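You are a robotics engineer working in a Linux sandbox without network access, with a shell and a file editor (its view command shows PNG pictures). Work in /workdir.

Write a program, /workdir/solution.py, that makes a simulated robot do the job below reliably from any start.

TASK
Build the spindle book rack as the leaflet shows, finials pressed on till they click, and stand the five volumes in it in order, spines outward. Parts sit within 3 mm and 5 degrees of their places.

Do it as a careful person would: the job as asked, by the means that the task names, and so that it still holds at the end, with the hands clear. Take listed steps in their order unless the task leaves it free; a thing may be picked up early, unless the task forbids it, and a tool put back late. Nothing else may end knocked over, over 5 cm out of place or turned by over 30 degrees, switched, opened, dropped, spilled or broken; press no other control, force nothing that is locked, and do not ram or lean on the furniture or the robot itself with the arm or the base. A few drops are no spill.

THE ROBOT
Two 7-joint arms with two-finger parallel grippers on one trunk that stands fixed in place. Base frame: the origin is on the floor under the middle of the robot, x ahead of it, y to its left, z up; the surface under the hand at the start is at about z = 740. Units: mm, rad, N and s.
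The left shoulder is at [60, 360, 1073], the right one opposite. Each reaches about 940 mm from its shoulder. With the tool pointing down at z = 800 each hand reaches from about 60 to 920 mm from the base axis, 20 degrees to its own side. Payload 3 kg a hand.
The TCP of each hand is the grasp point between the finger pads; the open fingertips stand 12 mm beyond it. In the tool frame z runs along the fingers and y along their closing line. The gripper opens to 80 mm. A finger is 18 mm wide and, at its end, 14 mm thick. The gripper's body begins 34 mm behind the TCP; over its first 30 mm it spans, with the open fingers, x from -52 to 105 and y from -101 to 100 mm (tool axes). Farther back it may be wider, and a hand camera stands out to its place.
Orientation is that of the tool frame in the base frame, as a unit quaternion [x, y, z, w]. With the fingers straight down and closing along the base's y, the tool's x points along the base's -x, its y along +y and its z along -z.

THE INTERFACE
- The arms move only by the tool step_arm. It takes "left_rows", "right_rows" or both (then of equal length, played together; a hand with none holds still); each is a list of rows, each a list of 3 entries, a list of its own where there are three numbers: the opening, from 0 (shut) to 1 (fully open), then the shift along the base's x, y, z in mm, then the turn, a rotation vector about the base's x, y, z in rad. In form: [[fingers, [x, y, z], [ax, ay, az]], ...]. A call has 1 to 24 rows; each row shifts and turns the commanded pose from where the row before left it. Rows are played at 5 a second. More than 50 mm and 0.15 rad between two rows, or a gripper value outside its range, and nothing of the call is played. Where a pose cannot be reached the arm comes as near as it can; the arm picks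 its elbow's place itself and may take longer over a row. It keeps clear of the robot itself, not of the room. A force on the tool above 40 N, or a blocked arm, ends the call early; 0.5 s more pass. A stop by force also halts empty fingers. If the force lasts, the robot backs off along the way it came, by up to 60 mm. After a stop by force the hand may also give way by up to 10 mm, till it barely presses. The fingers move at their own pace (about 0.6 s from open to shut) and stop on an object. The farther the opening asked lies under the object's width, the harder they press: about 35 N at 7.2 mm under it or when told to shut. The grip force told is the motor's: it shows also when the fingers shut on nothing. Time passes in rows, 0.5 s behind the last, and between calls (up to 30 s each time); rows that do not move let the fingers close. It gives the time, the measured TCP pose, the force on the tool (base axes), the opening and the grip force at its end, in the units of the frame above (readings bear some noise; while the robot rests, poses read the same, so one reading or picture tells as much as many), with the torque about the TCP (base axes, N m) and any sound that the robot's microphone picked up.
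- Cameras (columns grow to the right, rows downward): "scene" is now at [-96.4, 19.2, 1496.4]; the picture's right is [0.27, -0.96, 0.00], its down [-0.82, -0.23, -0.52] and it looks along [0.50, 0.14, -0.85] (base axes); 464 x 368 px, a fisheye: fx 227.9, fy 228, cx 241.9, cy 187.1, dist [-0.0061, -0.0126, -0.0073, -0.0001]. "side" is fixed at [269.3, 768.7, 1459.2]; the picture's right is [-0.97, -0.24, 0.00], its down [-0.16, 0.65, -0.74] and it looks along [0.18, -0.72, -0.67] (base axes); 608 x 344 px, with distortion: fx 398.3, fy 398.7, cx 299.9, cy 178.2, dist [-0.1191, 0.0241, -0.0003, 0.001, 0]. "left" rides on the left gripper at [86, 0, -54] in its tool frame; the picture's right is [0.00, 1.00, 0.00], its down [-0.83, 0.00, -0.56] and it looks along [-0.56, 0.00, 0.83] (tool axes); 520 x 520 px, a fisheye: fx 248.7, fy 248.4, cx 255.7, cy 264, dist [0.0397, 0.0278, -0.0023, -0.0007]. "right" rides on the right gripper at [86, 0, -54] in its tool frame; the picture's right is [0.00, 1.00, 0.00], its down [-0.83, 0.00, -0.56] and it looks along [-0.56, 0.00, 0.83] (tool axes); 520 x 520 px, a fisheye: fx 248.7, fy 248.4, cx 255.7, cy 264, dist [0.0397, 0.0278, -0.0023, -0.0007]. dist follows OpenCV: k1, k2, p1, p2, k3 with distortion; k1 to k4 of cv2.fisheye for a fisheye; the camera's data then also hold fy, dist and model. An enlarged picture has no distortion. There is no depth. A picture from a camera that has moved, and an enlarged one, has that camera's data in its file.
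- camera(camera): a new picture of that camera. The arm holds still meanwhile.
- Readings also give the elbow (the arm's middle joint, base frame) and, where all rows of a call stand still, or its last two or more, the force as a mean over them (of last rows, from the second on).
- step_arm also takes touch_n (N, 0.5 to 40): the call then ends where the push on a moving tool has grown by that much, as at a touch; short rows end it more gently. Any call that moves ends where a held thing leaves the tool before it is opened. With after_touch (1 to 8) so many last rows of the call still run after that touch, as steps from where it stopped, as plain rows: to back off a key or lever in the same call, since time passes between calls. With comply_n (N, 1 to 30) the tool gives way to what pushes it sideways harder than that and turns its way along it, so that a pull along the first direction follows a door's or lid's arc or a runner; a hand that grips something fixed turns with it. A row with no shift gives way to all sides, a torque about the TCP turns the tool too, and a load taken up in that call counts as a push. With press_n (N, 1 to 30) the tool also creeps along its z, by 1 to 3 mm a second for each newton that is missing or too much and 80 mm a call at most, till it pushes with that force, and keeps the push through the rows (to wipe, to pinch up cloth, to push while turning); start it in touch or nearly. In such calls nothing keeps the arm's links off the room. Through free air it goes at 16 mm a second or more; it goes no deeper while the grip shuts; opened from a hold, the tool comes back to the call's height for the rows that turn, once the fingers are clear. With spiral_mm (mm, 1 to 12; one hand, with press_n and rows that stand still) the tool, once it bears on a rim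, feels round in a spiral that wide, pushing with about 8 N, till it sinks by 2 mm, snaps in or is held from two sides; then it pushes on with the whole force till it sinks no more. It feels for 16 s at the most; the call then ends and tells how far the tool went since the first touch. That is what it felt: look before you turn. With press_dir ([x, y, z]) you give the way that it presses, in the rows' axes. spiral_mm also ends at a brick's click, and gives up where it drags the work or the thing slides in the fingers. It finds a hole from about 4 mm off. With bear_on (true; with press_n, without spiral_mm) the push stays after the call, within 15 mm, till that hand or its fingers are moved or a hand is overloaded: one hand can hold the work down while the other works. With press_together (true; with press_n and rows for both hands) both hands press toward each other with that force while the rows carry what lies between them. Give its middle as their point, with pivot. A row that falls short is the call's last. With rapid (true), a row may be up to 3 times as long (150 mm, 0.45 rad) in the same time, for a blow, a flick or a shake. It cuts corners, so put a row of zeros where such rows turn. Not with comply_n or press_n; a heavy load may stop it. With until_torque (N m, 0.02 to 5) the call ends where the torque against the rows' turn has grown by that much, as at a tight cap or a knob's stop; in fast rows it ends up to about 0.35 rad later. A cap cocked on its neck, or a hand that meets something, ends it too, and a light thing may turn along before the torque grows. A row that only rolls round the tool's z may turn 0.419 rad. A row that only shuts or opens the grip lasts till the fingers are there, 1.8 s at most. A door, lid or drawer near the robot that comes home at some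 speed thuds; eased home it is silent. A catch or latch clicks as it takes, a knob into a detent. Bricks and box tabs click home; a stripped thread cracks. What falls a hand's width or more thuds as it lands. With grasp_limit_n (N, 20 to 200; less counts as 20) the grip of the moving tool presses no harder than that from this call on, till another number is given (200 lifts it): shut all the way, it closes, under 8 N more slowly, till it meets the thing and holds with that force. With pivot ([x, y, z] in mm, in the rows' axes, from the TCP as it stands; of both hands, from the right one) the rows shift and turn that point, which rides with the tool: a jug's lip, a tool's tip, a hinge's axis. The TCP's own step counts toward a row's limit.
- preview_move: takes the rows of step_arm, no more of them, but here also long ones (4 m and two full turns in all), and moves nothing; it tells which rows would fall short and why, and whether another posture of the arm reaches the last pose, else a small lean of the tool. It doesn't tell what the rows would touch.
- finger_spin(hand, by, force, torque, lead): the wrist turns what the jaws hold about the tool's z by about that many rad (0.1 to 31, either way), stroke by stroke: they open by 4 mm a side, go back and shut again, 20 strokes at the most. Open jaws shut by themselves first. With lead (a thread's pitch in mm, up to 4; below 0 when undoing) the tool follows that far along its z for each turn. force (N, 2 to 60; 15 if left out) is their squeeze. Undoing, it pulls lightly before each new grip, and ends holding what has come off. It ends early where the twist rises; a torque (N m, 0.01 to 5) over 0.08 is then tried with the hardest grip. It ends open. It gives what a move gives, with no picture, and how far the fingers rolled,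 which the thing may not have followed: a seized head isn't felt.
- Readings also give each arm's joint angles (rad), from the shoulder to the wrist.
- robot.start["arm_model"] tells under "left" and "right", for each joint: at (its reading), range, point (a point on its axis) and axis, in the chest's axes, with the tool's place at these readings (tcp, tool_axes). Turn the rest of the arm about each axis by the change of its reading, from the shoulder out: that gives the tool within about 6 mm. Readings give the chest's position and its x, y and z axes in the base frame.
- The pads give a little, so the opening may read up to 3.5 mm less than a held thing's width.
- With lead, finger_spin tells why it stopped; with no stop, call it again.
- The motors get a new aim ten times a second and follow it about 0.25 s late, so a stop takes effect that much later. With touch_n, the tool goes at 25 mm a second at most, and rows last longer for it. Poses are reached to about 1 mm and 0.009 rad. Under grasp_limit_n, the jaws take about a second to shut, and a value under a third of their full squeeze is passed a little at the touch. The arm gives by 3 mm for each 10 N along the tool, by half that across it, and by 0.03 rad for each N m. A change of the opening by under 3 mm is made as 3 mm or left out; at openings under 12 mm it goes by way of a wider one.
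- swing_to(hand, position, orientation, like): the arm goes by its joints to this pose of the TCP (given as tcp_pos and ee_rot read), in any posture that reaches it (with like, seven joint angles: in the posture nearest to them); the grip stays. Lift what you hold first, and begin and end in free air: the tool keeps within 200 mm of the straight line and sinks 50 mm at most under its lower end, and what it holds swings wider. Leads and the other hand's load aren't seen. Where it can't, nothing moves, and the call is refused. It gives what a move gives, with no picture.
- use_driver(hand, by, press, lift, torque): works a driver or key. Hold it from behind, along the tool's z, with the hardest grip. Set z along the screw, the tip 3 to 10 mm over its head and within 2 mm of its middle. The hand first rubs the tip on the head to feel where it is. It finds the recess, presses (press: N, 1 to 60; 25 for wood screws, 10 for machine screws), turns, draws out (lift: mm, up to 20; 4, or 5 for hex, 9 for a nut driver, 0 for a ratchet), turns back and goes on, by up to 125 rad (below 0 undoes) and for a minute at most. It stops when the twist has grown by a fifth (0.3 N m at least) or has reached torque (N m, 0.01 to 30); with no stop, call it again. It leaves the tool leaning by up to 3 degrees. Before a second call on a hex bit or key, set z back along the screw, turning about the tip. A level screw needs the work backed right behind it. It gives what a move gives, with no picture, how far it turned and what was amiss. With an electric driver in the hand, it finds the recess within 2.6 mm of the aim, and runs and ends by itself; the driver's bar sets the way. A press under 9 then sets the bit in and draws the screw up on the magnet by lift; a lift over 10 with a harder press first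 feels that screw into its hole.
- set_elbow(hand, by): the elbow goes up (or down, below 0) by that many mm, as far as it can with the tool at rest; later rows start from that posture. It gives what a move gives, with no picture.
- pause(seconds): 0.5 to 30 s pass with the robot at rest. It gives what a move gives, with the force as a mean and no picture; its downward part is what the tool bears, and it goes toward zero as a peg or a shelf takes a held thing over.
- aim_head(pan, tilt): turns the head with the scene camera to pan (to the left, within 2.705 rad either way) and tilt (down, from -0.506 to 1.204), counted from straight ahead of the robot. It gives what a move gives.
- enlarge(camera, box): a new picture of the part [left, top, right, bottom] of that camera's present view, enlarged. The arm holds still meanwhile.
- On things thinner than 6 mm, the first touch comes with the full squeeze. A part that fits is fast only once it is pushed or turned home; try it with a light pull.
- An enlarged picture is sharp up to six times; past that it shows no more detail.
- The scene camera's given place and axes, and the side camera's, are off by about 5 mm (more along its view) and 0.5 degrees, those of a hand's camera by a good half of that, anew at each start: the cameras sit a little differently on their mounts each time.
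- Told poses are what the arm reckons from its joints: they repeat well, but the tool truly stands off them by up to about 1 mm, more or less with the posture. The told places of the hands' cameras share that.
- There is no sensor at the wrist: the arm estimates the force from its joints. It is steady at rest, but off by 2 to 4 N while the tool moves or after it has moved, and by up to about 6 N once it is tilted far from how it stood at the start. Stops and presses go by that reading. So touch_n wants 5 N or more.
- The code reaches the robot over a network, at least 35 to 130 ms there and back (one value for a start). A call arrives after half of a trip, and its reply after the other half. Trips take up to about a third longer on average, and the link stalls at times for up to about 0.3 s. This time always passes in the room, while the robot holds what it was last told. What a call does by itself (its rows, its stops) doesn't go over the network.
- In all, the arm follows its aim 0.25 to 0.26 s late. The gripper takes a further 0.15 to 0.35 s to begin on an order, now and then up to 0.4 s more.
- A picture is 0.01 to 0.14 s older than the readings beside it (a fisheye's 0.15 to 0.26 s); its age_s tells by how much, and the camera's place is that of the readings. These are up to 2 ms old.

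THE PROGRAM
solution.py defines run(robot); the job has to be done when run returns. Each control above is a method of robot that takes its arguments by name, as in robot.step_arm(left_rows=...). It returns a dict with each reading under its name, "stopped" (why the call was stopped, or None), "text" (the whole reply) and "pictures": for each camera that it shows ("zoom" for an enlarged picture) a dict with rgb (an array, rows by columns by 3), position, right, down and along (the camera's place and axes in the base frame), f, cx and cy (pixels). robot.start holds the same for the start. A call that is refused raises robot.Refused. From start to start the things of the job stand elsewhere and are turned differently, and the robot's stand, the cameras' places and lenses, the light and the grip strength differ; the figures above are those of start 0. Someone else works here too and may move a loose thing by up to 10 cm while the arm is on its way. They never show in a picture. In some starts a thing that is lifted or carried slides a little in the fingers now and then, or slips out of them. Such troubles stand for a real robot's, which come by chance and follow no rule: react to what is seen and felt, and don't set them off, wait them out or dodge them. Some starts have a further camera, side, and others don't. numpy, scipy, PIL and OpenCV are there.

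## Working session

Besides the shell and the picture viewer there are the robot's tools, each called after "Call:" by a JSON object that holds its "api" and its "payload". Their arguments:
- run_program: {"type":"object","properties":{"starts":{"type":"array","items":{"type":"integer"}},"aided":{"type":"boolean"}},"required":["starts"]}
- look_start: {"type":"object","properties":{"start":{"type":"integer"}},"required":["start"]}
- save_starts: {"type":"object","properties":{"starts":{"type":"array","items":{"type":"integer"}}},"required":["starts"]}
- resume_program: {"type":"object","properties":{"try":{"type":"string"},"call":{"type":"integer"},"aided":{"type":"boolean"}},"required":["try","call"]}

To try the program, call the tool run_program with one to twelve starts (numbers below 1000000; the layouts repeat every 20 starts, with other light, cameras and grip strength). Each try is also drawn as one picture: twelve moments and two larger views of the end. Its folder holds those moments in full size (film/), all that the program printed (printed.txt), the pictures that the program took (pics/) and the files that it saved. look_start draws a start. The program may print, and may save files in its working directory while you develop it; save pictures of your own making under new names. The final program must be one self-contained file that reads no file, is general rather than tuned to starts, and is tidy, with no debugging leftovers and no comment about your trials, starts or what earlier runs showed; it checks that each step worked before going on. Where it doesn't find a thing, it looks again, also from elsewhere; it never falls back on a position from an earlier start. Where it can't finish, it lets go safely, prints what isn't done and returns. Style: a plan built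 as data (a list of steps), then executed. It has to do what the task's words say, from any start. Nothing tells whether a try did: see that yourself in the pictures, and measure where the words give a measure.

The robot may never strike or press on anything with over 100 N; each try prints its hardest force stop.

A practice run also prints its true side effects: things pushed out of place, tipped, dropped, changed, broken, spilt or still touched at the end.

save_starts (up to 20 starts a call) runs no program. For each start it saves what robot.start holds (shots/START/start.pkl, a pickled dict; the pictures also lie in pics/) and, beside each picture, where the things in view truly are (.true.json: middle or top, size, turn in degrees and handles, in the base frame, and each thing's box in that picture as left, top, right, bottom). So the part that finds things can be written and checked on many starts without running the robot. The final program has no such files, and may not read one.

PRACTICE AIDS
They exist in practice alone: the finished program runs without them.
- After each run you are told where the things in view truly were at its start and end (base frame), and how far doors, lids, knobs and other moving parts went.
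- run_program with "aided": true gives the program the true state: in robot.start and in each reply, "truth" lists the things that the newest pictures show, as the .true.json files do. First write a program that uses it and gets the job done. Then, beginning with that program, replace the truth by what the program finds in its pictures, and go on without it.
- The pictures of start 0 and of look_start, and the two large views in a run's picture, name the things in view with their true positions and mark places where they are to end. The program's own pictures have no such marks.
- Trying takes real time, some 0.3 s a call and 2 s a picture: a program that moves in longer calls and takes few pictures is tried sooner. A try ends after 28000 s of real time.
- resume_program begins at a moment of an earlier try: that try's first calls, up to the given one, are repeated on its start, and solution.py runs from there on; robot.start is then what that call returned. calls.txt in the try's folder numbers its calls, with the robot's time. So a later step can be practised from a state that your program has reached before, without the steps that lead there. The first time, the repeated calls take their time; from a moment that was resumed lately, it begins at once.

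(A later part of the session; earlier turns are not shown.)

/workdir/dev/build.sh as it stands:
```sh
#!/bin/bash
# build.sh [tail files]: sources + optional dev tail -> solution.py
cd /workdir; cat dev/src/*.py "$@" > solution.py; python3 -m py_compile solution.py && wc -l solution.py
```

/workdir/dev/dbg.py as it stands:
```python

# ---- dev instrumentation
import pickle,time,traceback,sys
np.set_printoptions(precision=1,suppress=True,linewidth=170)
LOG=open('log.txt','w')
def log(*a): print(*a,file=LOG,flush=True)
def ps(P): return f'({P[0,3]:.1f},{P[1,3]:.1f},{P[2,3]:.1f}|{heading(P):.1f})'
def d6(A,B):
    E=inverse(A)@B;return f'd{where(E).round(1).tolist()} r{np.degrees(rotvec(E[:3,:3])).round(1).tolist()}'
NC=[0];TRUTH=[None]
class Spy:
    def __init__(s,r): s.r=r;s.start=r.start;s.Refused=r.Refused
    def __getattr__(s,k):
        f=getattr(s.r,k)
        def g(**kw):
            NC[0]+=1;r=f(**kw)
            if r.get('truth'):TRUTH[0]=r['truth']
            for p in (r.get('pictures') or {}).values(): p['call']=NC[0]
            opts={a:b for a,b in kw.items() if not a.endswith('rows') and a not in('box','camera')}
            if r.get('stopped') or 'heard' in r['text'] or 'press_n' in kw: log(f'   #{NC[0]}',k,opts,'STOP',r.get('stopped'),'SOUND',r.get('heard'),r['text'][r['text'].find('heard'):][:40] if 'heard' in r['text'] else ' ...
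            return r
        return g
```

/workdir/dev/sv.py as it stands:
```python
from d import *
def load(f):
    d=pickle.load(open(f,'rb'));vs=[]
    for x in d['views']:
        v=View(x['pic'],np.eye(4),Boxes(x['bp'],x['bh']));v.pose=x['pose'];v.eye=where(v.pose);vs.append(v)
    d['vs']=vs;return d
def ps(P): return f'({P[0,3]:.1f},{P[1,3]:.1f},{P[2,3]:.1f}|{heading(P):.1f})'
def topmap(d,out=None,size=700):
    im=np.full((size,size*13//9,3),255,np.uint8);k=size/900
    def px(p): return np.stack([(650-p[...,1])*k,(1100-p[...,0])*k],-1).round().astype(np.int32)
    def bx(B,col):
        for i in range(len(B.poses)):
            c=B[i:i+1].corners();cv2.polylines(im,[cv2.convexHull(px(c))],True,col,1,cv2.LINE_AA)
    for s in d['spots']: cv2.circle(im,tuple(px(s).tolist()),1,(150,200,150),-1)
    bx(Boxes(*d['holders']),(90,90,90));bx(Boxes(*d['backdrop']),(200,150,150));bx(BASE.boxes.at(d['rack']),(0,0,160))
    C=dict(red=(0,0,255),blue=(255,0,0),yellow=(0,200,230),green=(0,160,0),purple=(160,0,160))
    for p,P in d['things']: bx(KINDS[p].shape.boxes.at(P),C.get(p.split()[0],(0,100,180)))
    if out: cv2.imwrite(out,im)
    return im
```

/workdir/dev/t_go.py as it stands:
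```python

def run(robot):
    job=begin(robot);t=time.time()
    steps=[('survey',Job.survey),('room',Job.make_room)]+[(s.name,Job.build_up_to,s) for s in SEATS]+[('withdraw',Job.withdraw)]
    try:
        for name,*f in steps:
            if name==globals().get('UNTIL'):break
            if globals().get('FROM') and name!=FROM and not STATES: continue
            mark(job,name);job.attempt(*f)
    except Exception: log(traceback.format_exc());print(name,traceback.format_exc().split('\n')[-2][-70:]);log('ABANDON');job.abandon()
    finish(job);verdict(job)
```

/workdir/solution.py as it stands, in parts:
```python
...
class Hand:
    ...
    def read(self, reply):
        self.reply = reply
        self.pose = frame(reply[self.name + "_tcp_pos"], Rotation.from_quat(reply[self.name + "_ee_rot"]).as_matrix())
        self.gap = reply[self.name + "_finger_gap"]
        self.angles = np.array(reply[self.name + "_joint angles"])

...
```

```bash
cd /workdir; head -30 runs/087_start444/log.txt; grep -n "d_along" runs/087_start444/log.txt
```

```text
#496 install back rail
   #501 lift_elbow right (159.8,-720.4,1019.2|105.0) q [-0.6, -0.6, -0.7] -> [-0.9, -0.5, -0.4] plan [-1.3, -0.5, 0.0] 1.0
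   #511 lift_elbow left (352.3,30.2,1010.1|-179.8) q [0.2, -0.3, 0.6] -> [0.2, -0.3, 0.6] plan [0.8, -0.2, 0.0] 0.0
   #514 swing_back left (352.3,30.2,1010.1|-179.8) q [0.2, -0.3, 0.6] -> [0.8, -0.2, 0.0] plan [0.8, -0.2, 0.0] 0.5
   #526 lift_elbow left (159.6,720.5,1019.9|-105.3) q [-0.4, -0.7, -0.9] -> [-1.0, -0.5, -0.2] plan [-1.3, -0.5, 0.0] 1.0
 #542 grasp long rail(500.5,-519.5,741.2|-15.4) Way[right c4.7 [501.0, -519.0, 756.0] yaw-15 lean[0.0, 0.0] rel0.0]
  resting @548 s0.74 d[0.0, 0.1, 0.3] r[0.0, 0.0, 0.1]
  d_along @553 s0.01 d[-0.3, 0.0, -0.1] r[0.0, 0.0, 0.0]
  !! the jaws missed the long rail
 !! the jaws missed the long rail
#553 recover 0
 #559 watch_rack right
  re_rack @561 s0.66 d[0.1, -0.4, -0.3] r[0.0, 0.0, -0.2] T[1.0, 1.6, 1.0] y0 t0
  -> True  
 #561 search long rail(500.6,-519.3,740.3|-15.3) 110
   #563 lift_elbow right (423.2,6.6,1019.9|-179.9) q [0.2, -0.0, 0.6] -> [0.2, -0.0, 0.6] plan [0.8, -0.0, -0.0] 0.0
   #566 swing_back right (423.2,6.6,1019.9|-179.9) q [0.2, -0.0, 0.6] -> [0.5, -0.0, 0.3] plan [0.8, -0.0, -0.0] 0.4
   #575 lift_elbow right (530.6,-628.5,1010.3|-179.7) q [-0.0, 0.1, -0.5] -> [-0.0, 0.1, -0.5] plan [-0.5, 0.1, -0.0] 0.0
   #578 swing_back right (530.6,-628.5,1010.3|-179.7) q [-0.0, 0.1, -0.5] -> [-0.3, 0.1, -0.2] plan [-0.5, 0.1, -0.0] 0.5
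  #586 find_fallen (.,.)
   -> M(582.6,-543.4,740.5|163.4) s0.78t4 M(583.9,-538.3,753.2|-16.7) s0.59t81 M(594.8,-547.1,739.9|163.5) s0.58t4  (23s)
  search @603 s0.75 d[-0.6, -0.3, -0.6] r[1.8, 0.2, 0.2]
#603 install back rail
 #603 grasp long rail(583.1,-543.4,740.0|-16.4) Way[right c4.9 [583.0, -543.0, 754.0] yaw-16 lean[-0.0, 0.0] rel0.0]
  resting @609 s0.74 d[-0.0, -0.1, 0.2] r[0.0, 0.0, 0.1]
  d_along @614 s0.77 d[-0.1, 0.3, 0.3] r[0.0, 0.0, 0.0]
  -> None gap17.3 
 #615 bring right back rail
  #619 watch_rack right
   load @621 s0.75 d[0.0, 0.0, 0.6] r[0.0, -0.0, -0.0] T[0.4, 0.7, -1.0] y-0 t0
8:  d_along @553 s0.01 d[-0.3, 0.0, -0.1] r[0.0, 0.0, 0.0]
26:  d_along @614 s0.77 d[-0.1, 0.3, 0.3] r[0.0, 0.0, 0.0]
66:  d_along @677 s0.75 d[-0.2, -0.3, -0.4] r[0.0, 0.0, 0.0]
107:   d_along @735 s0.92 d[1.4, -0.0, 0.6] r[0.0, 0.0, 0.0]
115:  d_along @762 s0.91 d[0.2, -0.2, 0.1] r[0.0, 0.0, 0.0]
```

```bash
cd /workdir && dev/build.sh dev/dbg.py dev/t_main.py dev/t_go.py; python3 -c "import ast;ast.parse(open('solution.py').read())"; grep -c RESUME solution.py
```

```text
2728 solution.py
1
```

Call:
{"api": "run_program", "payload": {"starts": [446,447,448,449,450,451,452,453,454,455,456,457], "aided": true}}

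```text
start 446: the program ran to its end; ended at 1697 s after 1116 calls; force stops 0; side effects: none; picture: runs/088_start446/film.png
truly, at the start (base frame, mm): rack base middle [582.0, 58.0, 757.0], turned -92.0 degrees; spindle middle [645.0, -110.0, 796.0], turned 0.0 degrees; spindle middle [645.0, -160.0, 796.0], turned 0.0 degrees; spindle middle [645.0, -210.0, 796.0], turned 0.0 degrees; spindle middle [645.0, -260.0, 796.0], turned 0.0 degrees; long rail middle [454.0, 96.0, 747.0], turned -101.0 degrees; short rail middle [383.0, 153.0, 747.0], turned -175.0 degrees; short rail middle [374.0, -89.0, 747.0], turned 49.0 degrees; divider middle [549.0, -152.0, 784.0], turned -94.0 degrees; divider middle [545.0, -200.0, 784.0], turned -94.0 degrees; divider middle [542.0, -248.0, 784.0], turned -94.0 degrees; divider middle [539.0, -296.0, 784.0], turned -94.0 degrees; red volume middle [605.0, 395.0, 817.0], turned -90.0 degrees; blue volume middle [469.0, 296.0, 817.0], turned -90.0 degrees; yellow volume middle [605.0, 329.0, 817.0], turned -90.0 degrees; green volume middle [605.0, 263.0, 817.0], turned -90.0 degrees
truly, at the end (base frame, mm): rack base middle [548.0, 60.0, 757.0], turned -90.0 degrees; spindle middle [604.0, 162.0, 808.0], turned 59.0 degrees; spindle middle [603.0, -42.0, 808.0], turned 14.0 degrees; spindle middle [492.0, 162.0, 808.0], turned 31.0 degrees; spindle middle [491.0, -42.0, 808.0], turned 15.0 degrees; long rail middle [604.0, 60.0, 839.0], turned -90.0 degrees; short rail middle [547.0, -42.0, 839.0], turned -90.0 degrees; short rail middle [548.0, 162.0, 839.0], turned -90.0 degrees; divider middle [539.0, 119.0, 796.0], turned -90.0 degrees; divider middle [540.0, 80.0, 796.0], turned -90.0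 degrees; divider middle [539.0, 41.0, 796.0], turned -90.0 degrees; divider middle [539.0, 1.0, 796.0], turned -90.0 degrees; red volume middle [541.0, 138.0, 845.0], turned -91.0 degrees; blue volume middle [540.0, 100.0, 845.0], turned -91.0 degrees; yellow volume middle [541.0, 59.0, 845.0], turned -90.0 degrees; green volume middle [540.0, 21.0, 845.0], turned -90.0 degrees
off: 0 clicks 4 334 MB

start 447: the program ran to its end; ended at 1546 s after 1008 calls; force stops 0; side effects: none; picture: runs/088_start447/film.png
truly, at the start (base frame, mm): rack base middle [516.0, 64.0, 757.0], turned -91.0 degrees; spindle middle [592.0, -97.0, 796.0], turned 0.0 degrees; spindle middle [593.0, -147.0, 796.0], turned 0.0 degrees; spindle middle [593.0, -197.0, 796.0], turned 0.0 degrees; spindle middle [593.0, -247.0, 796.0], turned 0.0 degrees; long rail middle [376.0, 34.0, 747.0], turned -89.0 degrees; short rail middle [330.0, 152.0, 747.0], turned 0.0 degrees; short rail middle [551.0, -326.0, 747.0], turned -81.0 degrees; divider middle [480.0, -101.0, 784.0], turned -90.0 degrees; divider middle [480.0, -149.0, 784.0], turned -90.0 degrees; divider middle [480.0, -197.0, 784.0], turned -90.0 degrees; divider middle [480.0, -245.0, 784.0], turned -90.0 degrees; red volume middle [549.0, 393.0, 817.0], turned -92.0 degrees; blue volume middle [410.0, 298.0, 817.0], turned -92.0 degrees; yellow volume middle [547.0, 327.0, 817.0], turned -92.0 degrees; green volume middle [545.0, 261.0, 817.0], turned -92.0 degrees
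truly, at the end (base frame, mm): rack base middle [496.0, 64.0, 757.0], turned -91.0 degrees; spindle middle [554.0, 165.0, 808.0], turned -32.0 degrees; spindle middle [550.0, -39.0, 808.0], turned 14.0 degrees; spindle middle [441.0, 167.0, 808.0], turned 44.0 degrees; spindle middle [438.0, -36.0, 808.0], turned 29.0 degrees; long rail middle [552.0, 63.0, 839.0], turned -91.0 degrees; short rail middle [497.0, 166.0, 839.0], turned -91.0 degrees; short rail middle [494.0, -38.0, 839.0], turned -91.0 degrees; divider middle [488.0, 124.0, 796.0], turned -91.0 degrees; divider middle [488.0, 84.0, 796.0], turned -91.0 degrees; divider middle [488.0, 45.0, 796.0], turned -91.0 degrees; divider middle [486.0, 5.0, 796.0], turned -91.0 degrees; red volume middle [489.0, 144.0, 845.0], turned -91.0 degrees; blue volume middle [488.0, 103.0, 845.0], turned -91.0 degrees; yellow volume middle [488.0, 65.0, 845.0], turned -91.0 degrees; green volume middle [487.0, 25.0, 845.0], turned -91.0 degrees
off: 0 clicks 4 358 MB

start 448: the program ran to its end; ended at 1560 s after 1005 calls; force stops 0; side effects: none; picture: runs/088_start448/film.png
truly, at the start (base frame, mm): rack base middle [720.0, 34.0, 757.0], turned -93.0 degrees; spindle middle [777.0, -172.0, 796.0], turned 0.0 degrees; spindle middle [777.0, -222.0, 796.0], turned 0.0 degrees; spindle middle [777.0, -272.0, 796.0], turned 0.0 degrees; spindle middle [777.0, -322.0, 796.0], turned 0.0 degrees; long rail middle [590.0, 50.0, 747.0], turned -84.0 degrees; short rail middle [522.0, 94.0, 747.0], turned 12.0 degrees; short rail middle [510.0, -310.0, 747.0], turned -8.0 degrees; divider middle [654.0, -151.0, 784.0], turned -87.0 degrees; divider middle [656.0, -199.0, 784.0], turned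 -87.0 degrees; divider middle [658.0, -247.0, 784.0], turned -87.0 degrees; divider middle [661.0, -295.0, 784.0], turned -87.0 degrees; red volume middle [750.0, 340.0, 817.0], turned -92.0 degrees; blue volume middle [611.0, 244.0, 817.0], turned -92.0 degrees; yellow volume middle [748.0, 274.0, 817.0], turned -92.0 degrees; green volume middle [747.0, 208.0, 817.0], turned -92.0 degrees
truly, at the end (base frame, mm): rack base middle [692.0, 36.0, 757.0], turned -93.0 degrees; spindle middle [754.0, 134.0, 808.0], turned 56.0 degrees; spindle middle [743.0, -69.0, 808.0], turned 12.0 degrees; spindle middle [642.0, 141.0, 808.0], turned 56.0 degrees; spindle middle [631.0, -63.0, 808.0], turned 28.0 degrees; long rail middle [748.0, 32.0, 839.0], turned -93.0 degrees; short rail middle [699.0, 137.0, 839.0], turned -93.0 degrees; short rail middle [688.0, -67.0, 839.0], turned -93.0 degrees; divider middle [688.0, 95.0, 796.0], turned -93.0 degrees; divider middle [686.0, 56.0, 796.0], turned -93.0 degrees; divider middle [683.0, 16.0, 796.0], turned -93.0 degrees; divider middle [681.0, -23.0, 796.0], turned -93.0 degrees; red volume middle [689.0, 116.0, 845.0], turned -93.0 degrees; blue volume middle [687.0, 76.0, 845.0], turned -93.0 degrees; yellow volume middle [684.0, 36.0, 845.0], turned -93.0 degrees; green volume middle [682.0, -2.0, 845.0], turned -93.0 degrees
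off: 0 clicks 4 321 MB

start 449: the program ran to its end; ended at 1524 s after 1002 calls; force stops 0; side effects: none; picture: runs/088_start449/film.png
truly, at the start (base frame, mm): rack base middle [543.0, 124.0, 757.0], turned 91.0 degrees; spindle middle [640.0, -100.0, 796.0], turned 1.0 degrees; spindle middle [641.0, -150.0, 796.0], turned 1.0 degrees; spindle middle [642.0, -200.0, 796.0], turned 1.0 degrees; spindle middle [643.0, -250.0, 796.0], turned 1.0 degrees; long rail middle [315.0, 135.0, 747.0], turned -87.0 degrees; short rail middle [409.0, 182.0, 747.0], turned 21.0 degrees; short rail middle [355.0, -95.0, 747.0], turned 94.0 degrees; divider middle [519.0, -58.0, 784.0], turned -88.0 degrees; divider middle [521.0, -106.0, 784.0], turned -88.0 degrees; divider middle [523.0, -154.0, 784.0], turned -88.0 degrees; divider middle [524.0, -202.0, 784.0], turned -88.0 degrees; red volume middle [613.0, 431.0, 817.0], turned -90.0 degrees; blue volume middle [477.0, 332.0, 817.0], turned -90.0 degrees; yellow volume middle [613.0, 365.0, 817.0], turned -90.0 degrees; green volume middle [613.0, 299.0, 817.0], turned -90.0 degrees
truly, at the end (base frame, mm): rack base middle [543.0, 124.0, 757.0], turned 91.0 degrees; spindle middle [490.0, 21.0, 808.0], turned 15.0 degrees; spindle middle [485.0, 225.0, 808.0], turned 46.0 degrees; spindle middle [602.0, 23.0, 808.0], turned 15.0 degrees; spindle middle [598.0, 227.0, 808.0], turned 50.0 degrees; long rail middle [488.0, 123.0, 839.0], turned -89.0 degrees; short rail middle [541.0, 226.0, 839.0], turned 91.0 degrees; short rail middle [545.0, 22.0, 839.0], turned 91.0 degrees; divider middle [553.0, 65.0, 796.0], turned -89.0 degrees; divider middle [552.0, 104.0, 796.0],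 turned -89.0 degrees; divider middle [551.0, 144.0, 796.0], turned -89.0 degrees; divider middle [550.0, 183.0, 796.0], turned -89.0 degrees; red volume middle [553.0, 45.0, 845.0], turned 91.0 degrees; blue volume middle [552.0, 85.0, 845.0], turned 92.0 degrees; yellow volume middle [552.0, 123.0, 845.0], turned 91.0 degrees; green volume middle [552.0, 163.0, 845.0], turned 92.0 degrees
off: 0 clicks 4 312 MB

start 450: the program ran to its end; ended at 1743 s after 1188 calls; force stops 0; side effects: none; picture: runs/088_start450/film.png
truly, at the start (base frame, mm): rack base middle [675.0, 58.0, 757.0], turned -94.0 degrees; spindle middle [795.0, -110.0, 796.0], turned 0.0 degrees; spindle middle [795.0, -160.0, 796.0], turned 0.0 degrees; spindle middle [795.0, -210.0, 796.0], turned 0.0 degrees; spindle middle [795.0, -260.0, 796.0], turned 0.0 degrees; long rail middle [477.0, 43.0, 747.0], turned -99.0 degrees; short rail middle [546.0, 137.0, 747.0], turned 12.0 degrees; short rail middle [554.0, -26.0, 747.0], turned 5.0 degrees; divider middle [685.0, -113.0, 784.0], turned -90.0 degrees; divider middle [685.0, -161.0, 784.0], turned -90.0 degrees; divider middle [685.0, -209.0, 784.0], turned -90.0 degrees; divider middle [685.0, -257.0, 784.0], turned -90.0 degrees; red volume middle [763.0, 381.0, 817.0], turned -90.0 degrees; blue volume middle [627.0, 282.0, 817.0], turned -90.0 degrees; yellow volume middle [763.0, 315.0, 817.0], turned -90.0 degrees; green volume middle [763.0, 249.0, 817.0], turned -90.0 degrees
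truly, at the end (base frame, mm): rack base middle [675.0, 58.0, 757.0], turned -94.0 degrees; spindle middle [739.0, 155.0, 808.0], turned 41.0 degrees; spindle middle [724.0, -48.0, 808.0], turned 14.0 degrees; spindle middle [627.0, 163.0, 808.0], turned 27.0 degrees; spindle middle [612.0, -40.0, 808.0], turned 26.0 degrees; long rail middle [731.0, 54.0, 839.0], turned -94.0 degrees; short rail middle [669.0, -44.0, 839.0], turned -94.0 degrees; short rail middle [683.0, 160.0, 839.0], turned -94.0 degrees; divider middle [672.0, 117.0, 796.0], turned -94.0 degrees; divider middle [669.0, 78.0, 796.0], turned -94.0 degrees; divider middle [666.0, 39.0, 796.0], turned -94.0 degrees; divider middle [662.0, 0.0, 796.0], turned -94.0 degrees; red volume middle [674.0, 136.0, 845.0], turned -94.0 degrees; blue volume middle [670.0, 97.0, 845.0], turned -94.0 degrees; yellow volume middle [668.0, 58.0, 845.0], turned -94.0 degrees; green volume middle [665.0, 19.0, 845.0], turned -94.0 degrees
off: 0 clicks 4 315 MB

start 451: the program ran to its end; ended at 1581 s after 1033 calls; force stops 0; side effects: none; picture: runs/088_start451/film.png
truly, at the start (base frame, mm): rack base middle [766.0, 12.0, 757.0], turned -95.0 degrees; spindle middle [845.0, -160.0, 796.0], turned 0.0 degrees; spindle middle [845.0, -210.0, 796.0], turned 0.0 degrees; spindle middle [845.0, -260.0, 796.0], turned 0.0 degrees; spindle middle [845.0, -310.0, 796.0], turned 0.0 degrees; long rail middle [634.0, -32.0, 747.0], turned -98.0 degrees; short rail middle [569.0, -101.0, 747.0], turned 179.0 degrees; short rail middle [506.0, 39.0, 747.0], turned -175.0 degrees; divider middle [740.0, -169.0, 784.0], turned -86.0 degrees; divider middle [744.0, -216.0, 784.0],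 turned -86.0 degrees; divider middle [747.0, -264.0, 784.0], turned -86.0 degrees; divider middle [750.0, -312.0, 784.0], turned -86.0 degrees; red volume middle [813.0, 331.0, 817.0], turned -90.0 degrees; blue volume middle [677.0, 232.0, 817.0], turned -90.0 degrees; yellow volume middle [813.0, 265.0, 817.0], turned -90.0 degrees; green volume middle [813.0, 199.0, 817.0], turned -90.0 degrees
truly, at the end (base frame, mm): rack base middle [733.0, 16.0, 757.0], turned -95.0 degrees; spindle middle [797.0, 113.0, 808.0], turned 40.0 degrees; spindle middle [780.0, -90.0, 808.0], turned 11.0 degrees; spindle middle [685.0, 122.0, 808.0], turned 41.0 degrees; spindle middle [669.0, -81.0, 808.0], turned 26.0 degrees; long rail middle [789.0, 11.0, 839.0], turned -95.0 degrees; short rail middle [725.0, -86.0, 839.0], turned -95.0 degrees; short rail middle [742.0, 117.0, 839.0], turned -95.0 degrees; divider middle [729.0, 75.0, 796.0], turned -95.0 degrees; divider middle [727.0, 36.0, 796.0], turned -95.0 degrees; divider middle [724.0, -3.0, 796.0], turned -95.0 degrees; divider middle [721.0, -42.0, 796.0], turned -95.0 degrees; red volume middle [731.0, 95.0, 845.0], turned -95.0 degrees; blue volume middle [728.0, 56.0, 845.0], turned -95.0 degrees; yellow volume middle [724.0, 16.0, 845.0], turned -94.0 degrees; green volume middle [723.0, -22.0, 845.0], turned -94.0 degrees
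off: 0 clicks 4 310 MB

start 452: the program ran to its end; ended at 1414 s after 977 calls; force stops 0; side effects: none; picture: runs/088_start452/film.png
truly, at the start (base frame, mm): rack base middle [655.0, 65.0, 757.0], turned -81.0 degrees; spindle middle [745.0, -110.0, 796.0], turned 0.0 degrees; spindle middle [745.0, -160.0, 796.0], turned 0.0 degrees; spindle middle [745.0, -210.0, 796.0], turned 0.0 degrees; spindle middle [745.0, -260.0, 796.0], turned 0.0 degrees; long rail middle [535.0, 70.0, 747.0], turned -90.0 degrees; short rail middle [462.0, 146.0, 747.0], turned -12.0 degrees; short rail middle [457.0, -17.0, 747.0], turned 145.0 degrees; divider middle [601.0, -158.0, 784.0], turned -72.0 degrees; divider middle [616.0, -204.0, 784.0], turned -72.0 degrees; divider middle [631.0, -250.0, 784.0], turned -72.0 degrees; divider middle [646.0, -295.0, 784.0], turned -72.0 degrees; red volume middle [696.0, 397.0, 817.0], turned -88.0 degrees; blue volume middle [564.0, 293.0, 817.0], turned -88.0 degrees; yellow volume middle [698.0, 331.0, 817.0], turned -88.0 degrees; green volume middle [701.0, 265.0, 817.0], turned -88.0 degrees
truly, at the end (base frame, mm): rack base middle [655.0, 65.0, 757.0], turned -81.0 degrees; spindle middle [695.0, 175.0, 808.0], turned 40.0 degrees; spindle middle [726.0, -27.0, 808.0], turned 9.0 degrees; spindle middle [584.0, 158.0, 808.0], turned 24.0 degrees; spindle middle [615.0, -44.0, 808.0], turned 9.0 degrees; long rail middle [711.0, 74.0, 839.0], turned -81.0 degrees; short rail middle [671.0, -36.0, 839.0], turned -81.0 degrees; short rail middle [640.0, 166.0, 839.0], turned -81.0 degrees; divider middle [638.0, 123.0, 796.0], turned -81.0 degrees; divider middle [644.0, 84.0, 796.0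], turned -81.0 degrees; divider middle [650.0, 45.0, 796.0], turned -82.0 degrees; divider middle [656.0, 5.0, 796.0], turned -81.0 degrees; red volume middle [636.0, 143.0, 845.0], turned -81.0 degrees; blue volume middle [641.0, 103.0, 845.0], turned -81.0 degrees; yellow volume middle [647.0, 62.0, 845.0], turned -82.0 degrees; green volume middle [654.0, 26.0, 845.0], turned -82.0 degrees
off: 0 clicks 4 318 MB

start 453: the program ran to its end; ended at 1585 s after 1052 calls; force stops 0; side effects: none; picture: runs/088_start453/film.png
truly, at the start (base frame, mm): rack base middle [577.0, 110.0, 757.0], turned -90.0 degrees; spindle middle [637.0, -81.0, 796.0], turned -4.0 degrees; spindle middle [634.0, -131.0, 796.0], turned -4.0 degrees; spindle middle [630.0, -181.0, 796.0], turned -4.0 degrees; spindle middle [627.0, -231.0, 796.0], turned -4.0 degrees; long rail middle [308.0, 47.0, 747.0], turned -90.0 degrees; short rail middle [435.0, 163.0, 747.0], turned -7.0 degrees; short rail middle [414.0, 28.0, 747.0], turned -116.0 degrees; divider middle [524.0, -73.0, 784.0], turned -90.0 degrees; divider middle [524.0, -121.0, 784.0], turned -90.0 degrees; divider middle [524.0, -169.0, 784.0], turned -90.0 degrees; divider middle [524.0, -217.0, 784.0], turned -90.0 degrees; red volume middle [613.0, 431.0, 817.0], turned -90.0 degrees; blue volume middle [477.0, 332.0, 817.0], turned -90.0 degrees; yellow volume middle [613.0, 365.0, 817.0], turned -90.0 degrees; green volume middle [613.0, 299.0, 817.0], turned -90.0 degrees
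truly, at the end (base frame, mm): rack base middle [551.0, 110.0, 757.0], turned -89.0 degrees; spindle middle [606.0, 213.0, 808.0], turned -45.0 degrees; spindle middle [608.0, 9.0, 808.0], turned 0.0 degrees; spindle middle [494.0, 212.0, 808.0], turned 33.0 degrees; spindle middle [496.0, 8.0, 808.0], turned 31.0 degrees; long rail middle [607.0, 110.0, 839.0], turned -89.0 degrees; short rail middle [552.0, 8.0, 839.0], turned -90.0 degrees; short rail middle [550.0, 213.0, 839.0], turned -90.0 degrees; divider middle [542.0, 169.0, 796.0], turned -89.0 degrees; divider middle [542.0, 130.0, 796.0], turned -89.0 degrees; divider middle [543.0, 91.0, 796.0], turned -89.0 degrees; divider middle [543.0, 51.0, 796.0], turned -90.0 degrees; red volume middle [541.0, 188.0, 845.0], turned -90.0 degrees; blue volume middle [542.0, 149.0, 845.0], turned -89.0 degrees; yellow volume middle [543.0, 110.0, 845.0], turned -89.0 degrees; green volume middle [544.0, 70.0, 845.0], turned -89.0 degrees
off: 0 clicks 4 315 MB

start 454: the program ran to its end; ended at 1662 s after 1028 calls; force stops 0; side effects: none; picture: runs/088_start454/film.png
truly, at the start (base frame, mm): rack base middle [573.0, 81.0, 757.0], turned -96.0 degrees; spindle middle [637.0, -129.0, 796.0], turned 2.0 degrees; spindle middle [639.0, -179.0, 796.0], turned 2.0 degrees; spindle middle [640.0, -229.0, 796.0], turned 2.0 degrees; spindle middle [641.0, -279.0, 796.0], turned 2.0 degrees; long rail middle [323.0, 95.0, 747.0], turned -94.0 degrees; short rail middle [401.0, 148.0, 747.0], turned -8.0 degrees; short rail middle [384.0, -250.0, 747.0], turned 73.0 degrees; divider middle [539.0, -121.0, 784.0], turned -91.0 degrees; divider middle [538.0, -169.0, 784.0], turned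 -91.0 degrees; divider middle [537.0, -217.0, 784.0], turned -91.0 degrees; divider middle [536.0, -265.0, 784.0], turned -91.0 degrees; red volume middle [601.0, 401.0, 817.0], turned -90.0 degrees; blue volume middle [465.0, 302.0, 817.0], turned -90.0 degrees; yellow volume middle [601.0, 335.0, 817.0], turned -90.0 degrees; green volume middle [600.0, 269.0, 817.0], turned -90.0 degrees
truly, at the end (base frame, mm): rack base middle [542.0, 84.0, 757.0], turned -96.0 degrees; spindle middle [608.0, 180.0, 808.0], turned -35.0 degrees; spindle middle [589.0, -23.0, 808.0], turned 25.0 degrees; spindle middle [496.0, 191.0, 808.0], turned 40.0 degrees; spindle middle [477.0, -12.0, 808.0], turned 40.0 degrees; long rail middle [598.0, 79.0, 839.0], turned -95.0 degrees; short rail middle [553.0, 186.0, 839.0], turned -95.0 degrees; short rail middle [533.0, -17.0, 839.0], turned -95.0 degrees; divider middle [540.0, 144.0, 796.0], turned -95.0 degrees; divider middle [537.0, 104.0, 796.0], turned -96.0 degrees; divider middle [533.0, 65.0, 796.0], turned -96.0 degrees; divider middle [528.0, 26.0, 796.0], turned -96.0 degrees; red volume middle [542.0, 163.0, 845.0], turned -95.0 degrees; blue volume middle [539.0, 124.0, 845.0], turned -96.0 degrees; yellow volume middle [534.0, 86.0, 845.0], turned -96.0 degrees; green volume middle [531.0, 45.0, 845.0], turned -95.0 degrees
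off: 0 clicks 4 318 MB

start 455: the program ran to its end; ended at 1782 s after 1055 calls; force stops 0; side effects: none; picture: runs/088_start455/film.png
truly, at the start (base frame, mm): rack base middle [710.0, 170.0, 757.0], turned -90.0 degrees; spindle middle [798.0, 4.0, 796.0], turned -2.0 degrees; spindle middle [796.0, -46.0, 796.0], turned -2.0 degrees; spindle middle [794.0, -96.0, 796.0], turned -2.0 degrees; spindle middle [792.0, -146.0, 796.0], turned -2.0 degrees; long rail middle [811.0, 188.0, 747.0], turned 90.0 degrees; short rail middle [523.0, 296.0, 747.0], turned 13.0 degrees; short rail middle [640.0, -266.0, 747.0], turned -155.0 degrees; divider middle [694.0, 7.0, 784.0], turned -89.0 degrees; divider middle [694.0, -41.0, 784.0], turned -89.0 degrees; divider middle [695.0, -89.0, 784.0], turned -89.0 degrees; divider middle [695.0, -137.0, 784.0], turned -89.0 degrees; red volume middle [763.0, 481.0, 817.0], turned -90.0 degrees; blue volume middle [627.0, 382.0, 817.0], turned -90.0 degrees; yellow volume middle [763.0, 415.0, 817.0], turned -90.0 degrees; green volume middle [763.0, 349.0, 817.0], turned -90.0 degrees
truly, at the end (base frame, mm): rack base middle [529.0, 170.0, 757.0], turned -90.0 degrees; spindle middle [585.0, 272.0, 808.0], turned 45.0 degrees; spindle middle [585.0, 68.0, 808.0], turned 13.0 degrees; spindle middle [473.0, 69.0, 808.0], turned 30.0 degrees; spindle middle [473.0, 272.0, 808.0], turned 46.0 degrees; long rail middle [585.0, 170.0, 839.0], turned -90.0 degrees; short rail middle [530.0, 273.0, 839.0], turned -90.0 degrees; short rail middle [529.0, 68.0, 839.0], turned -90.0 degrees; divider middle [521.0, 229.0, 796.0], turned -90.0 degrees; divider middle [521.0, 190.0, 796.0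], turned -90.0 degrees; divider middle [521.0, 151.0, 796.0], turned -90.0 degrees; divider middle [521.0, 111.0, 796.0], turned -90.0 degrees; red volume middle [522.0, 250.0, 845.0], turned -90.0 degrees; blue volume middle [523.0, 210.0, 845.0], turned -90.0 degrees; yellow volume middle [521.0, 172.0, 845.0], turned -90.0 degrees; green volume middle [521.0, 132.0, 845.0], turned -90.0 degrees
off: 0 clicks 4 305 MB

start 456: the program ran to its end; ended at 1820 s after 856 calls; force stops 0; side effects: none; picture: runs/088_start456/film.png
truly, at the start (base frame, mm): rack base middle [716.0, -31.0, 757.0], turned -89.0 degrees; spindle middle [798.0, -228.0, 796.0], turned -1.0 degrees; spindle middle [798.0, -278.0, 796.0], turned -1.0 degrees; spindle middle [797.0, -328.0, 796.0], turned -1.0 degrees; spindle middle [796.0, -378.0, 796.0], turned -1.0 degrees; long rail middle [586.0, -26.0, 747.0], turned -101.0 degrees; short rail middle [531.0, 197.0, 747.0], turned 167.0 degrees; short rail middle [533.0, -225.0, 747.0], turned -114.0 degrees; divider middle [691.0, -200.0, 784.0], turned -93.0 degrees; divider middle [689.0, -248.0, 784.0], turned -93.0 degrees; divider middle [686.0, -296.0, 784.0], turned -93.0 degrees; divider middle [684.0, -344.0, 784.0], turned -93.0 degrees; red volume middle [763.0, 281.0, 817.0], turned -90.0 degrees; blue volume middle [627.0, 182.0, 817.0], turned -90.0 degrees; yellow volume middle [763.0, 215.0, 817.0], turned -90.0 degrees; green volume middle [763.0, 149.0, 817.0], turned -90.0 degrees
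truly, at the end (base frame, mm): rack base middle [696.0, -32.0, 757.0], turned -89.0 degrees; spindle middle [750.0, 71.0, 808.0], turned 31.0 degrees; spindle middle [755.0, -132.0, 808.0], turned 15.0 degrees; spindle middle [638.0, 69.0, 808.0], turned 46.0 degrees; spindle middle [643.0, -135.0, 808.0], turned 16.0 degrees; long rail middle [752.0, -31.0, 839.0], turned -89.0 degrees; short rail middle [699.0, -134.0, 839.0], turned -89.0 degrees; short rail middle [695.0, 70.0, 839.0], turned -89.0 degrees; divider middle [687.0, 28.0, 796.0], turned -89.0 degrees; divider middle [688.0, -12.0, 796.0], turned -89.0 degrees; divider middle [689.0, -52.0, 796.0], turned -89.0 degrees; divider middle [690.0, -91.0, 796.0], turned -89.0 degrees; red volume middle [763.0, 281.0, 817.0], turned -90.0 degrees; blue volume middle [627.0, 182.0, 817.0], turned -90.0 degrees; yellow volume middle [763.0, 215.0, 817.0], turned -90.0 degrees; green volume middle [763.0, 149.0, 817.0], turned -90.0 degrees
front right finial <run_path>.Cramped: the finial cannot be got at
off: volume 1:[-233.4, 80.5, -28.0]t0 volume 2:[-176.0, -57.3, -28.0]t0 volume 3:[-245.8, 79.3, -28.0]t0 volume 4:[-219.0, 78.1, -28.0]t0 4 clicks 3 310 MB

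start 457: the program ran to its end; ended at 1913 s after 1238 calls; force stops 0; side effects: none; picture: runs/088_start457/film.png
truly, at the start (base frame, mm): rack base middle [679.0, 63.0, 757.0], turned -90.0 degrees; spindle middle [711.0, -122.0, 796.0], turned -3.0 degrees; spindle middle [708.0, -172.0, 796.0], turned -3.0 degrees; spindle middle [706.0, -222.0, 796.0], turned -3.0 degrees; spindle middle [703.0, -272.0, 796.0], turned -3.0 degrees; long rail middle [539.0, 77.0, 747.0], turned -84.0 degrees; short rail middle [433.0, 140.0, 747.0], turned 8.0 degrees; short rail middle [460.0, -79.0, 747.0], turned 153.0 degrees; divider middle [573.0, -114.0, 784.0], turned -79.0 degrees; divider middle [582.0, -161.0, 784.0], turned -79.0 degrees; divider middle [591.0, -209.0, 784.0], turned -79.0 degrees; divider middle [600.0, -256.0, 784.0], turned -79.0 degrees; red volume middle [713.0, 381.0, 817.0], turned -90.0 degrees; blue volume middle [577.0, 282.0, 817.0], turned -90.0 degrees; yellow volume middle [713.0, 315.0, 817.0], turned -90.0 degrees; green volume middle [713.0, 249.0, 817.0], turned -90.0 degrees
truly, at the end (base frame, mm): rack base middle [639.0, 64.0, 757.0], turned -89.0 degrees; spindle middle [694.0, 167.0, 808.0], turned 76.0 degrees; spindle middle [697.0, -37.0, 808.0], turned 15.0 degrees; spindle middle [582.0, 165.0, 808.0], turned 31.0 degrees; spindle middle [585.0, -38.0, 808.0], turned 15.0 degrees; long rail middle [696.0, 65.0, 839.0], turned -89.0 degrees; short rail middle [641.0, -38.0, 839.0], turned -89.0 degrees; short rail middle [638.0, 167.0, 839.0], turned -89.0 degrees; divider middle [631.0, 124.0, 796.0], turned -90.0 degrees; divider middle [631.0, 84.0, 796.0], turned -89.0 degrees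; divider middle [631.0, 45.0, 796.0], turned -89.0 degrees; divider middle [632.0, 5.0, 796.0], turned -89.0 degrees; red volume middle [631.0, 142.0, 845.0], turned -89.0 degrees; blue volume middle [631.0, 103.0, 845.0], turned -89.0 degrees; yellow volume middle [631.0, 64.0, 845.0], turned -90.0 degrees; green volume middle [632.0, 25.0, 845.0], turned -89.0 degrees
off: 0 clicks 4 326 MB
```

```bash
cd /workdir; grep -h "d_along" runs/088_*/log.txt | awk '{print $3}' | sort | tr '\n' ' '; echo; grep -c '!!' runs/088_*/log.txt; grep -n "install front right finial" runs/088_start456/log.txt | head -1; awk '/install front left finial/{f=1} f' runs/088_start456/log.txt | grep -v "lift_elbow\|swing_back" | cut -c1-190 | head -90
```

```text
s0.72 s0.72 s0.72 s0.73 s0.74 s0.74 s0.75 s0.75 s0.75 s0.75 s0.76 s0.77 s0.79 s0.80 s0.81 s0.81 s0.81 s0.82 s0.82 s0.82 s0.82 s0.82 s0.83 s0.83 s0.83 s0.83 s0.84 s0.84 s0.84 s0.84 s0.85 s0.85 s0.85 s0.85 s0.85 s0.86 s0.86 s0.87 s0.87 s0.87 s0.87 s0.88 s0.88 s0.88 s0.88 s0.88 s0.88 s0.89 s0.89 s0.90 s0.91 s0.92 s0.92 
runs/088_start446/log.txt:7
runs/088_start447/log.txt:6
runs/088_start448/log.txt:7
runs/088_start449/log.txt:7
runs/088_start450/log.txt:10
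runs/088_start451/log.txt:0
runs/088_start452/log.txt:6
runs/088_start453/log.txt:3
runs/088_start454/log.txt:0
runs/088_start455/log.txt:0
runs/088_start456/log.txt:18
runs/088_start457/log.txt:9
479:#788 install front right finial
#729 install front left finial
 #729 detour finial(558.7,-413.0,749.0|-146.5) front left finial
  -> (Way[right c1.3 [542.0, -424.0, 754.0] yaw33 lean[-0.0, 0.0] rel0.0],Way[right c1.7 [555.0, -67.0, 754.0] yaw-30 lean[0.0, -0.0] rel0.0])  
 #729 relocate finial(558.7,-413.0,749.0|-146.5) Way[right c1.3 [542.0, -424.0, 754.0] yaw33 lean[-0.0, 0.0] rel0.0] Way[right c1.7 [555.0, -67.0, 754.0] yaw-30 lean[0.0, -0.0] rel0.0]
  #729 grasp finial(558.7,-413.0,749.0|-146.5) Way[right c1.3 [542.0, -424.0, 754.0] yaw33 lean[-0.0, 0.0] rel0.0]
   resting @735 s0.67 d[0.1, 0.2, 1.1] r[-0.1, 0.0, 0.0]
   resting @735 s0.67 d[-0.0, -1.0, -0.8] r[-3.1, 0.0, 0.2]
   resting @735 s0.31 d[-0.1, 0.8, -1.4] r[1.7, -0.0, -0.1]
   _finial @735 s0.67 d[0.1, 0.2, 1.1] r[-0.1, 0.0, 0.0]
   -> None gap17.8 
  #739 set_down Way[right c1.7 [555.0, -67.0, 754.0] yaw-30 lean[0.0, -0.0] rel0.0]
   load @745 s0.56 d[0.0, 0.0, -0.0] r[-0.0, -0.0, -0.0]
   #746 step_arm {'touch_n': 6} STOP stopped in row 8 (right hand): the force on the tool changed by as much as was asked; the commanded pose now lies on the row's line, as far along as the 
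   resting @750 s0.64 d[-0.0, -2.1, -0.3] r[-0.2, 0.0, 0.0]
   resting @750 s0.64 d[-0.1, -0.7, -1.4] r[-3.7, 0.0, 0.2]
   resting @750 s0.30 d[-0.0, -0.7, -0.0] r[-7.7, 0.0, 0.4]
   _finial @750 s0.64 d[-0.0, -2.1, -0.3] r[-0.2, 0.0, 0.0]
 #750 grasp finial(573.9,-75.6,749.0|150.2) Way[right c5.3 [557.0, -66.0, 756.0] yaw150 lean[0.0, 54.0] rel0.0]
  resting @757 s0.75 d[-0.1, 0.3, -1.2] r[0.1, 0.0, -0.0]
  resting @757 s0.75 d[0.1, -1.4, 1.3] r[-3.9, 0.0, 0.2]
  resting @757 s0.36 d[1.3, -0.8, 25.7] r[-178.6, -0.0, 9.4]
  _finial @757 s0.75 d[-0.1, 0.3, -1.2] r[0.1, 0.0, -0.0]
  -> None gap17.6 
 #761 bring right front left finial
  #766 watch_rack right
   load @768 s0.32 d[-0.0, 0.0, -0.0] r[0.0, -0.0, -0.0]
   re_rack @768 s0.65 d[-0.1, -0.4, -0.6] r[0.0, 0.0, -0.3] T[-1.0, 0.2, 1.4] y0 t0
   -> True  
  -> Way[right c2.9 [635.0, 63.0, 865.0] yaw46 lean[0.0, -33.0] rel0]  
 #768 aim right front left finial Way[right c2.9 [635.0, 63.0, 865.0] yaw46 lean[0.0, -33.0] rel0]
  load @772 s0.43 d[-0.0, -0.0, -0.0] r[-0.0, -0.0, 0.0]
  load @775 s0.35 d[-0.0, -0.0, -0.0] r[0.0, -0.0, -0.0]
  load @778 s0.74 d[-0.0, 0.1, -0.7] r[0.0, 0.0, 0.0]
  ure_pin @778 s0.65 d[-0.1, -0.5, 0.3] r[0.0, 0.0, 0.0]
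  load @781 s0.77 d[-0.0, 0.0, -0.0] r[0.0, 0.0, 0.0]
  ure_pin @781 s0.66 d[0.0, 0.1, -0.0] r[0.0, 0.0, 0.0]
 #781 push_on right Way[right c2.9 [635.0, 63.0, 865.0] yaw46 lean[0.0, -33.0] rel0]
   #784 step_arm {'touch_n': 28} STOP None SOUND snap heard: snap
  -> True F[-1.9, -1.3, 20.9] gap17.6 
   #786 OFF right d[9.0, 0.7, 8.8] r[-0.3, 0.4, 0.1] q [0.38, 0.6, 0.26, 1.96, -0.11, 0.03, -0.15] plan [0.58, 0.57, 0.1, 1.94, 0.43, 0.06, -0.58] time_s: 1271.8 left_tcp_pos: [160.1, 719.7,
 #786 inspect right front left finial
  re_rack @788 s0.65 d[-0.4, 0.4, -1.0] r[0.0, 0.0, 0.2] T[-1.4, -0.5, 1.7] y-0 t0
  inspect @788 s0.73 d[0.0, -0.4, 0.2] r[0.1, 0.0, -0.0]
  -> (0.0,-0.4,0.2|-0.0)  
#788 install front right finial
 #788 detour finial(868.2,-324.0,749.0|39.9) front right finial
  -> (NOWAY,NOWAY)  
 #788 tip finial(868.2,-324.0,749.0|39.9)
  -> False  
 #788 make_room
  #788 roomy_pose
   -> (697.4,-31.5,739.0|-88.8)  (13s)
  #788 detour finial(868.2,-324.0,749.0|39.9) front right finial
   -> (NOWAY,NOWAY)  
  #788 detour finial(868.2,-324.0,749.0|39.9) front right finial
   -> (NOWAY,NOWAY)  
 #788 stir finial(868.2,-324.0,749.0|39.9)
 !! the finial cannot be got at
#788 recover 0
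 #793 watch_rack right
  re_rack @795 s0.61 d[0.8, -1.6, -0.1] r[0.0, 0.0, 0.2] T[0.2, 0.3, 0.8] y-0 t0
  -> True  
#795 install front right finial
 #795 detour finial(868.2,-324.0,749.0|39.9) front right finial
  -> (NOWAY,NOWAY)  
 #795 tip finial(868.2,-324.0,749.0|39.9)
  -> False  
 #795 make_room
  #795 roomy_pose
   -> (695.8,-32.3,739.9|-88.6)  (12s)
  #795 detour finial(868.2,-324.0,749.0|39.9) front right finial
   -> (NOWAY,NOWAY)  
  #795 detour finial(868.2,-324.0,749.0|39.9) front right finial
   -> (NOWAY,NOWAY)  
 #795 stir finial(868.2,-324.0,749.0|39.9)
 !! the finial cannot be got at
#795 recover 1
 #797 watch_rack right
  re_rack @799 s0.61 d[0.4, -0.2, -0.0] r[0.0, 0.0, 0.1] T[0.4, 0.7, 0.8] y-0 t0
  -> True  
#799 install front right finial
 #799 detour finial(868.2,-324.0,749.0|39.9) front right finial
  -> (NOWAY,NOWAY)  
 #799 tip finial(868.2,-324.0,749.0|39.9)
  -> False  
 #799 make_room
  #799 roomy_pose
   -> (695.6,-32.7,740.0|-88.5)  (14s)
  #799 detour finial(868.2,-324.0,749.0|39.9) front right finial
   -> (NOWAY,NOWAY)  
```

```bash
cd /workdir && grep -n "868\.\|finial(" runs/088_start456/log.txt | cut -c1-200 | head -30; grep -n '!!' runs/088_start456/log.txt | head -5;  dev/py dev/r.py 088_start456 map1 map-1
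```

```text
31: #168 detour finial(868.2,-324.0,749.0|39.9) back left finial
33: #168 detour finial(868.2,-324.0,749.0|39.9) back left finial
45: #184 detour finial(868.2,-324.0,749.0|39.9) back left finial
47: #184 detour finial(868.2,-324.0,749.0|39.9) back left finial
364: #635 grasp finial(488.7,80.0,749.0|-121.6) Way[left c6.4 [478.0, 63.0, 756.0] yaw-122 lean[0.0, 54.0] rel0.0]
394: #677 grasp finial(563.6,-311.0,749.0|-100.5) Way[right c11.6 [560.0, -331.0, 756.0] yaw-101 lean[-0.0, 42.0] rel0.0]
407: #694 grasp finial(561.8,-334.5,749.0|88.8) Way[right c6.0 [562.0, -314.0, 756.0] yaw89 lean[-0.0, 48.0] rel0.0]
435: #729 detour finial(558.7,-413.0,749.0|-146.5) front left finial
437: #729 relocate finial(558.7,-413.0,749.0|-146.5) Way[right c1.3 [542.0, -424.0, 754.0] yaw33 lean[-0.0, 0.0] rel0.0] Way[right c1.7 [555.0, -67.0, 754.0] yaw-30 lean[0.0, -0.0] rel0.0]
438:  #729 grasp finial(558.7,-413.0,749.0|-146.5) Way[right c1.3 [542.0, -424.0, 754.0] yaw33 lean[-0.0, 0.0] rel0.0]
451: #750 grasp finial(573.9,-75.6,749.0|150.2) Way[right c5.3 [557.0, -66.0, 756.0] yaw150 lean[0.0, 54.0] rel0.0]
480: #788 detour finial(868.2,-324.0,749.0|39.9) front right finial
482: #788 tip finial(868.2,-324.0,749.0|39.9)
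487:  #788 detour finial(868.2,-324.0,749.0|39.9) front right finial
489:  #788 detour finial(868.2,-324.0,749.0|39.9) front right finial
491: #788 stir finial(868.2,-324.0,749.0|39.9)
498: #795 detour finial(868.2,-324.0,749.0|39.9) front right finial
500: #795 tip finial(868.2,-324.0,749.0|39.9)
505:  #795 detour finial(868.2,-324.0,749.0|39.9) front right finial
507:  #795 detour finial(868.2,-324.0,749.0|39.9) front right finial
509: #795 stir finial(868.2,-324.0,749.0|39.9)
516: #799 detour finial(868.2,-324.0,749.0|39.9) front right finial
518: #799 tip finial(868.2,-324.0,749.0|39.9)
523:  #799 detour finial(868.2,-324.0,749.0|39.9) front right finial
525:  #799 detour finial(868.2,-324.0,749.0|39.9) front right finial
527: #799 stir finial(868.2,-324.0,749.0|39.9)
534: #803 detour finial(868.2,-324.0,749.0|39.9) front right finial
536: #803 tip finial(868.2,-324.0,749.0|39.9)
541:  #803 detour finial(868.2,-324.0,749.0|39.9) front right finial
543:  #803 detour finial(868.2,-324.0,749.0|39.9) front right finial
400:  !! the finial lies otherwise than it did
401: !! the finial lies otherwise than it did
492: !! the finial cannot be got at
510: !! the finial cannot be got at
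528: !! the finial cannot be got at
```

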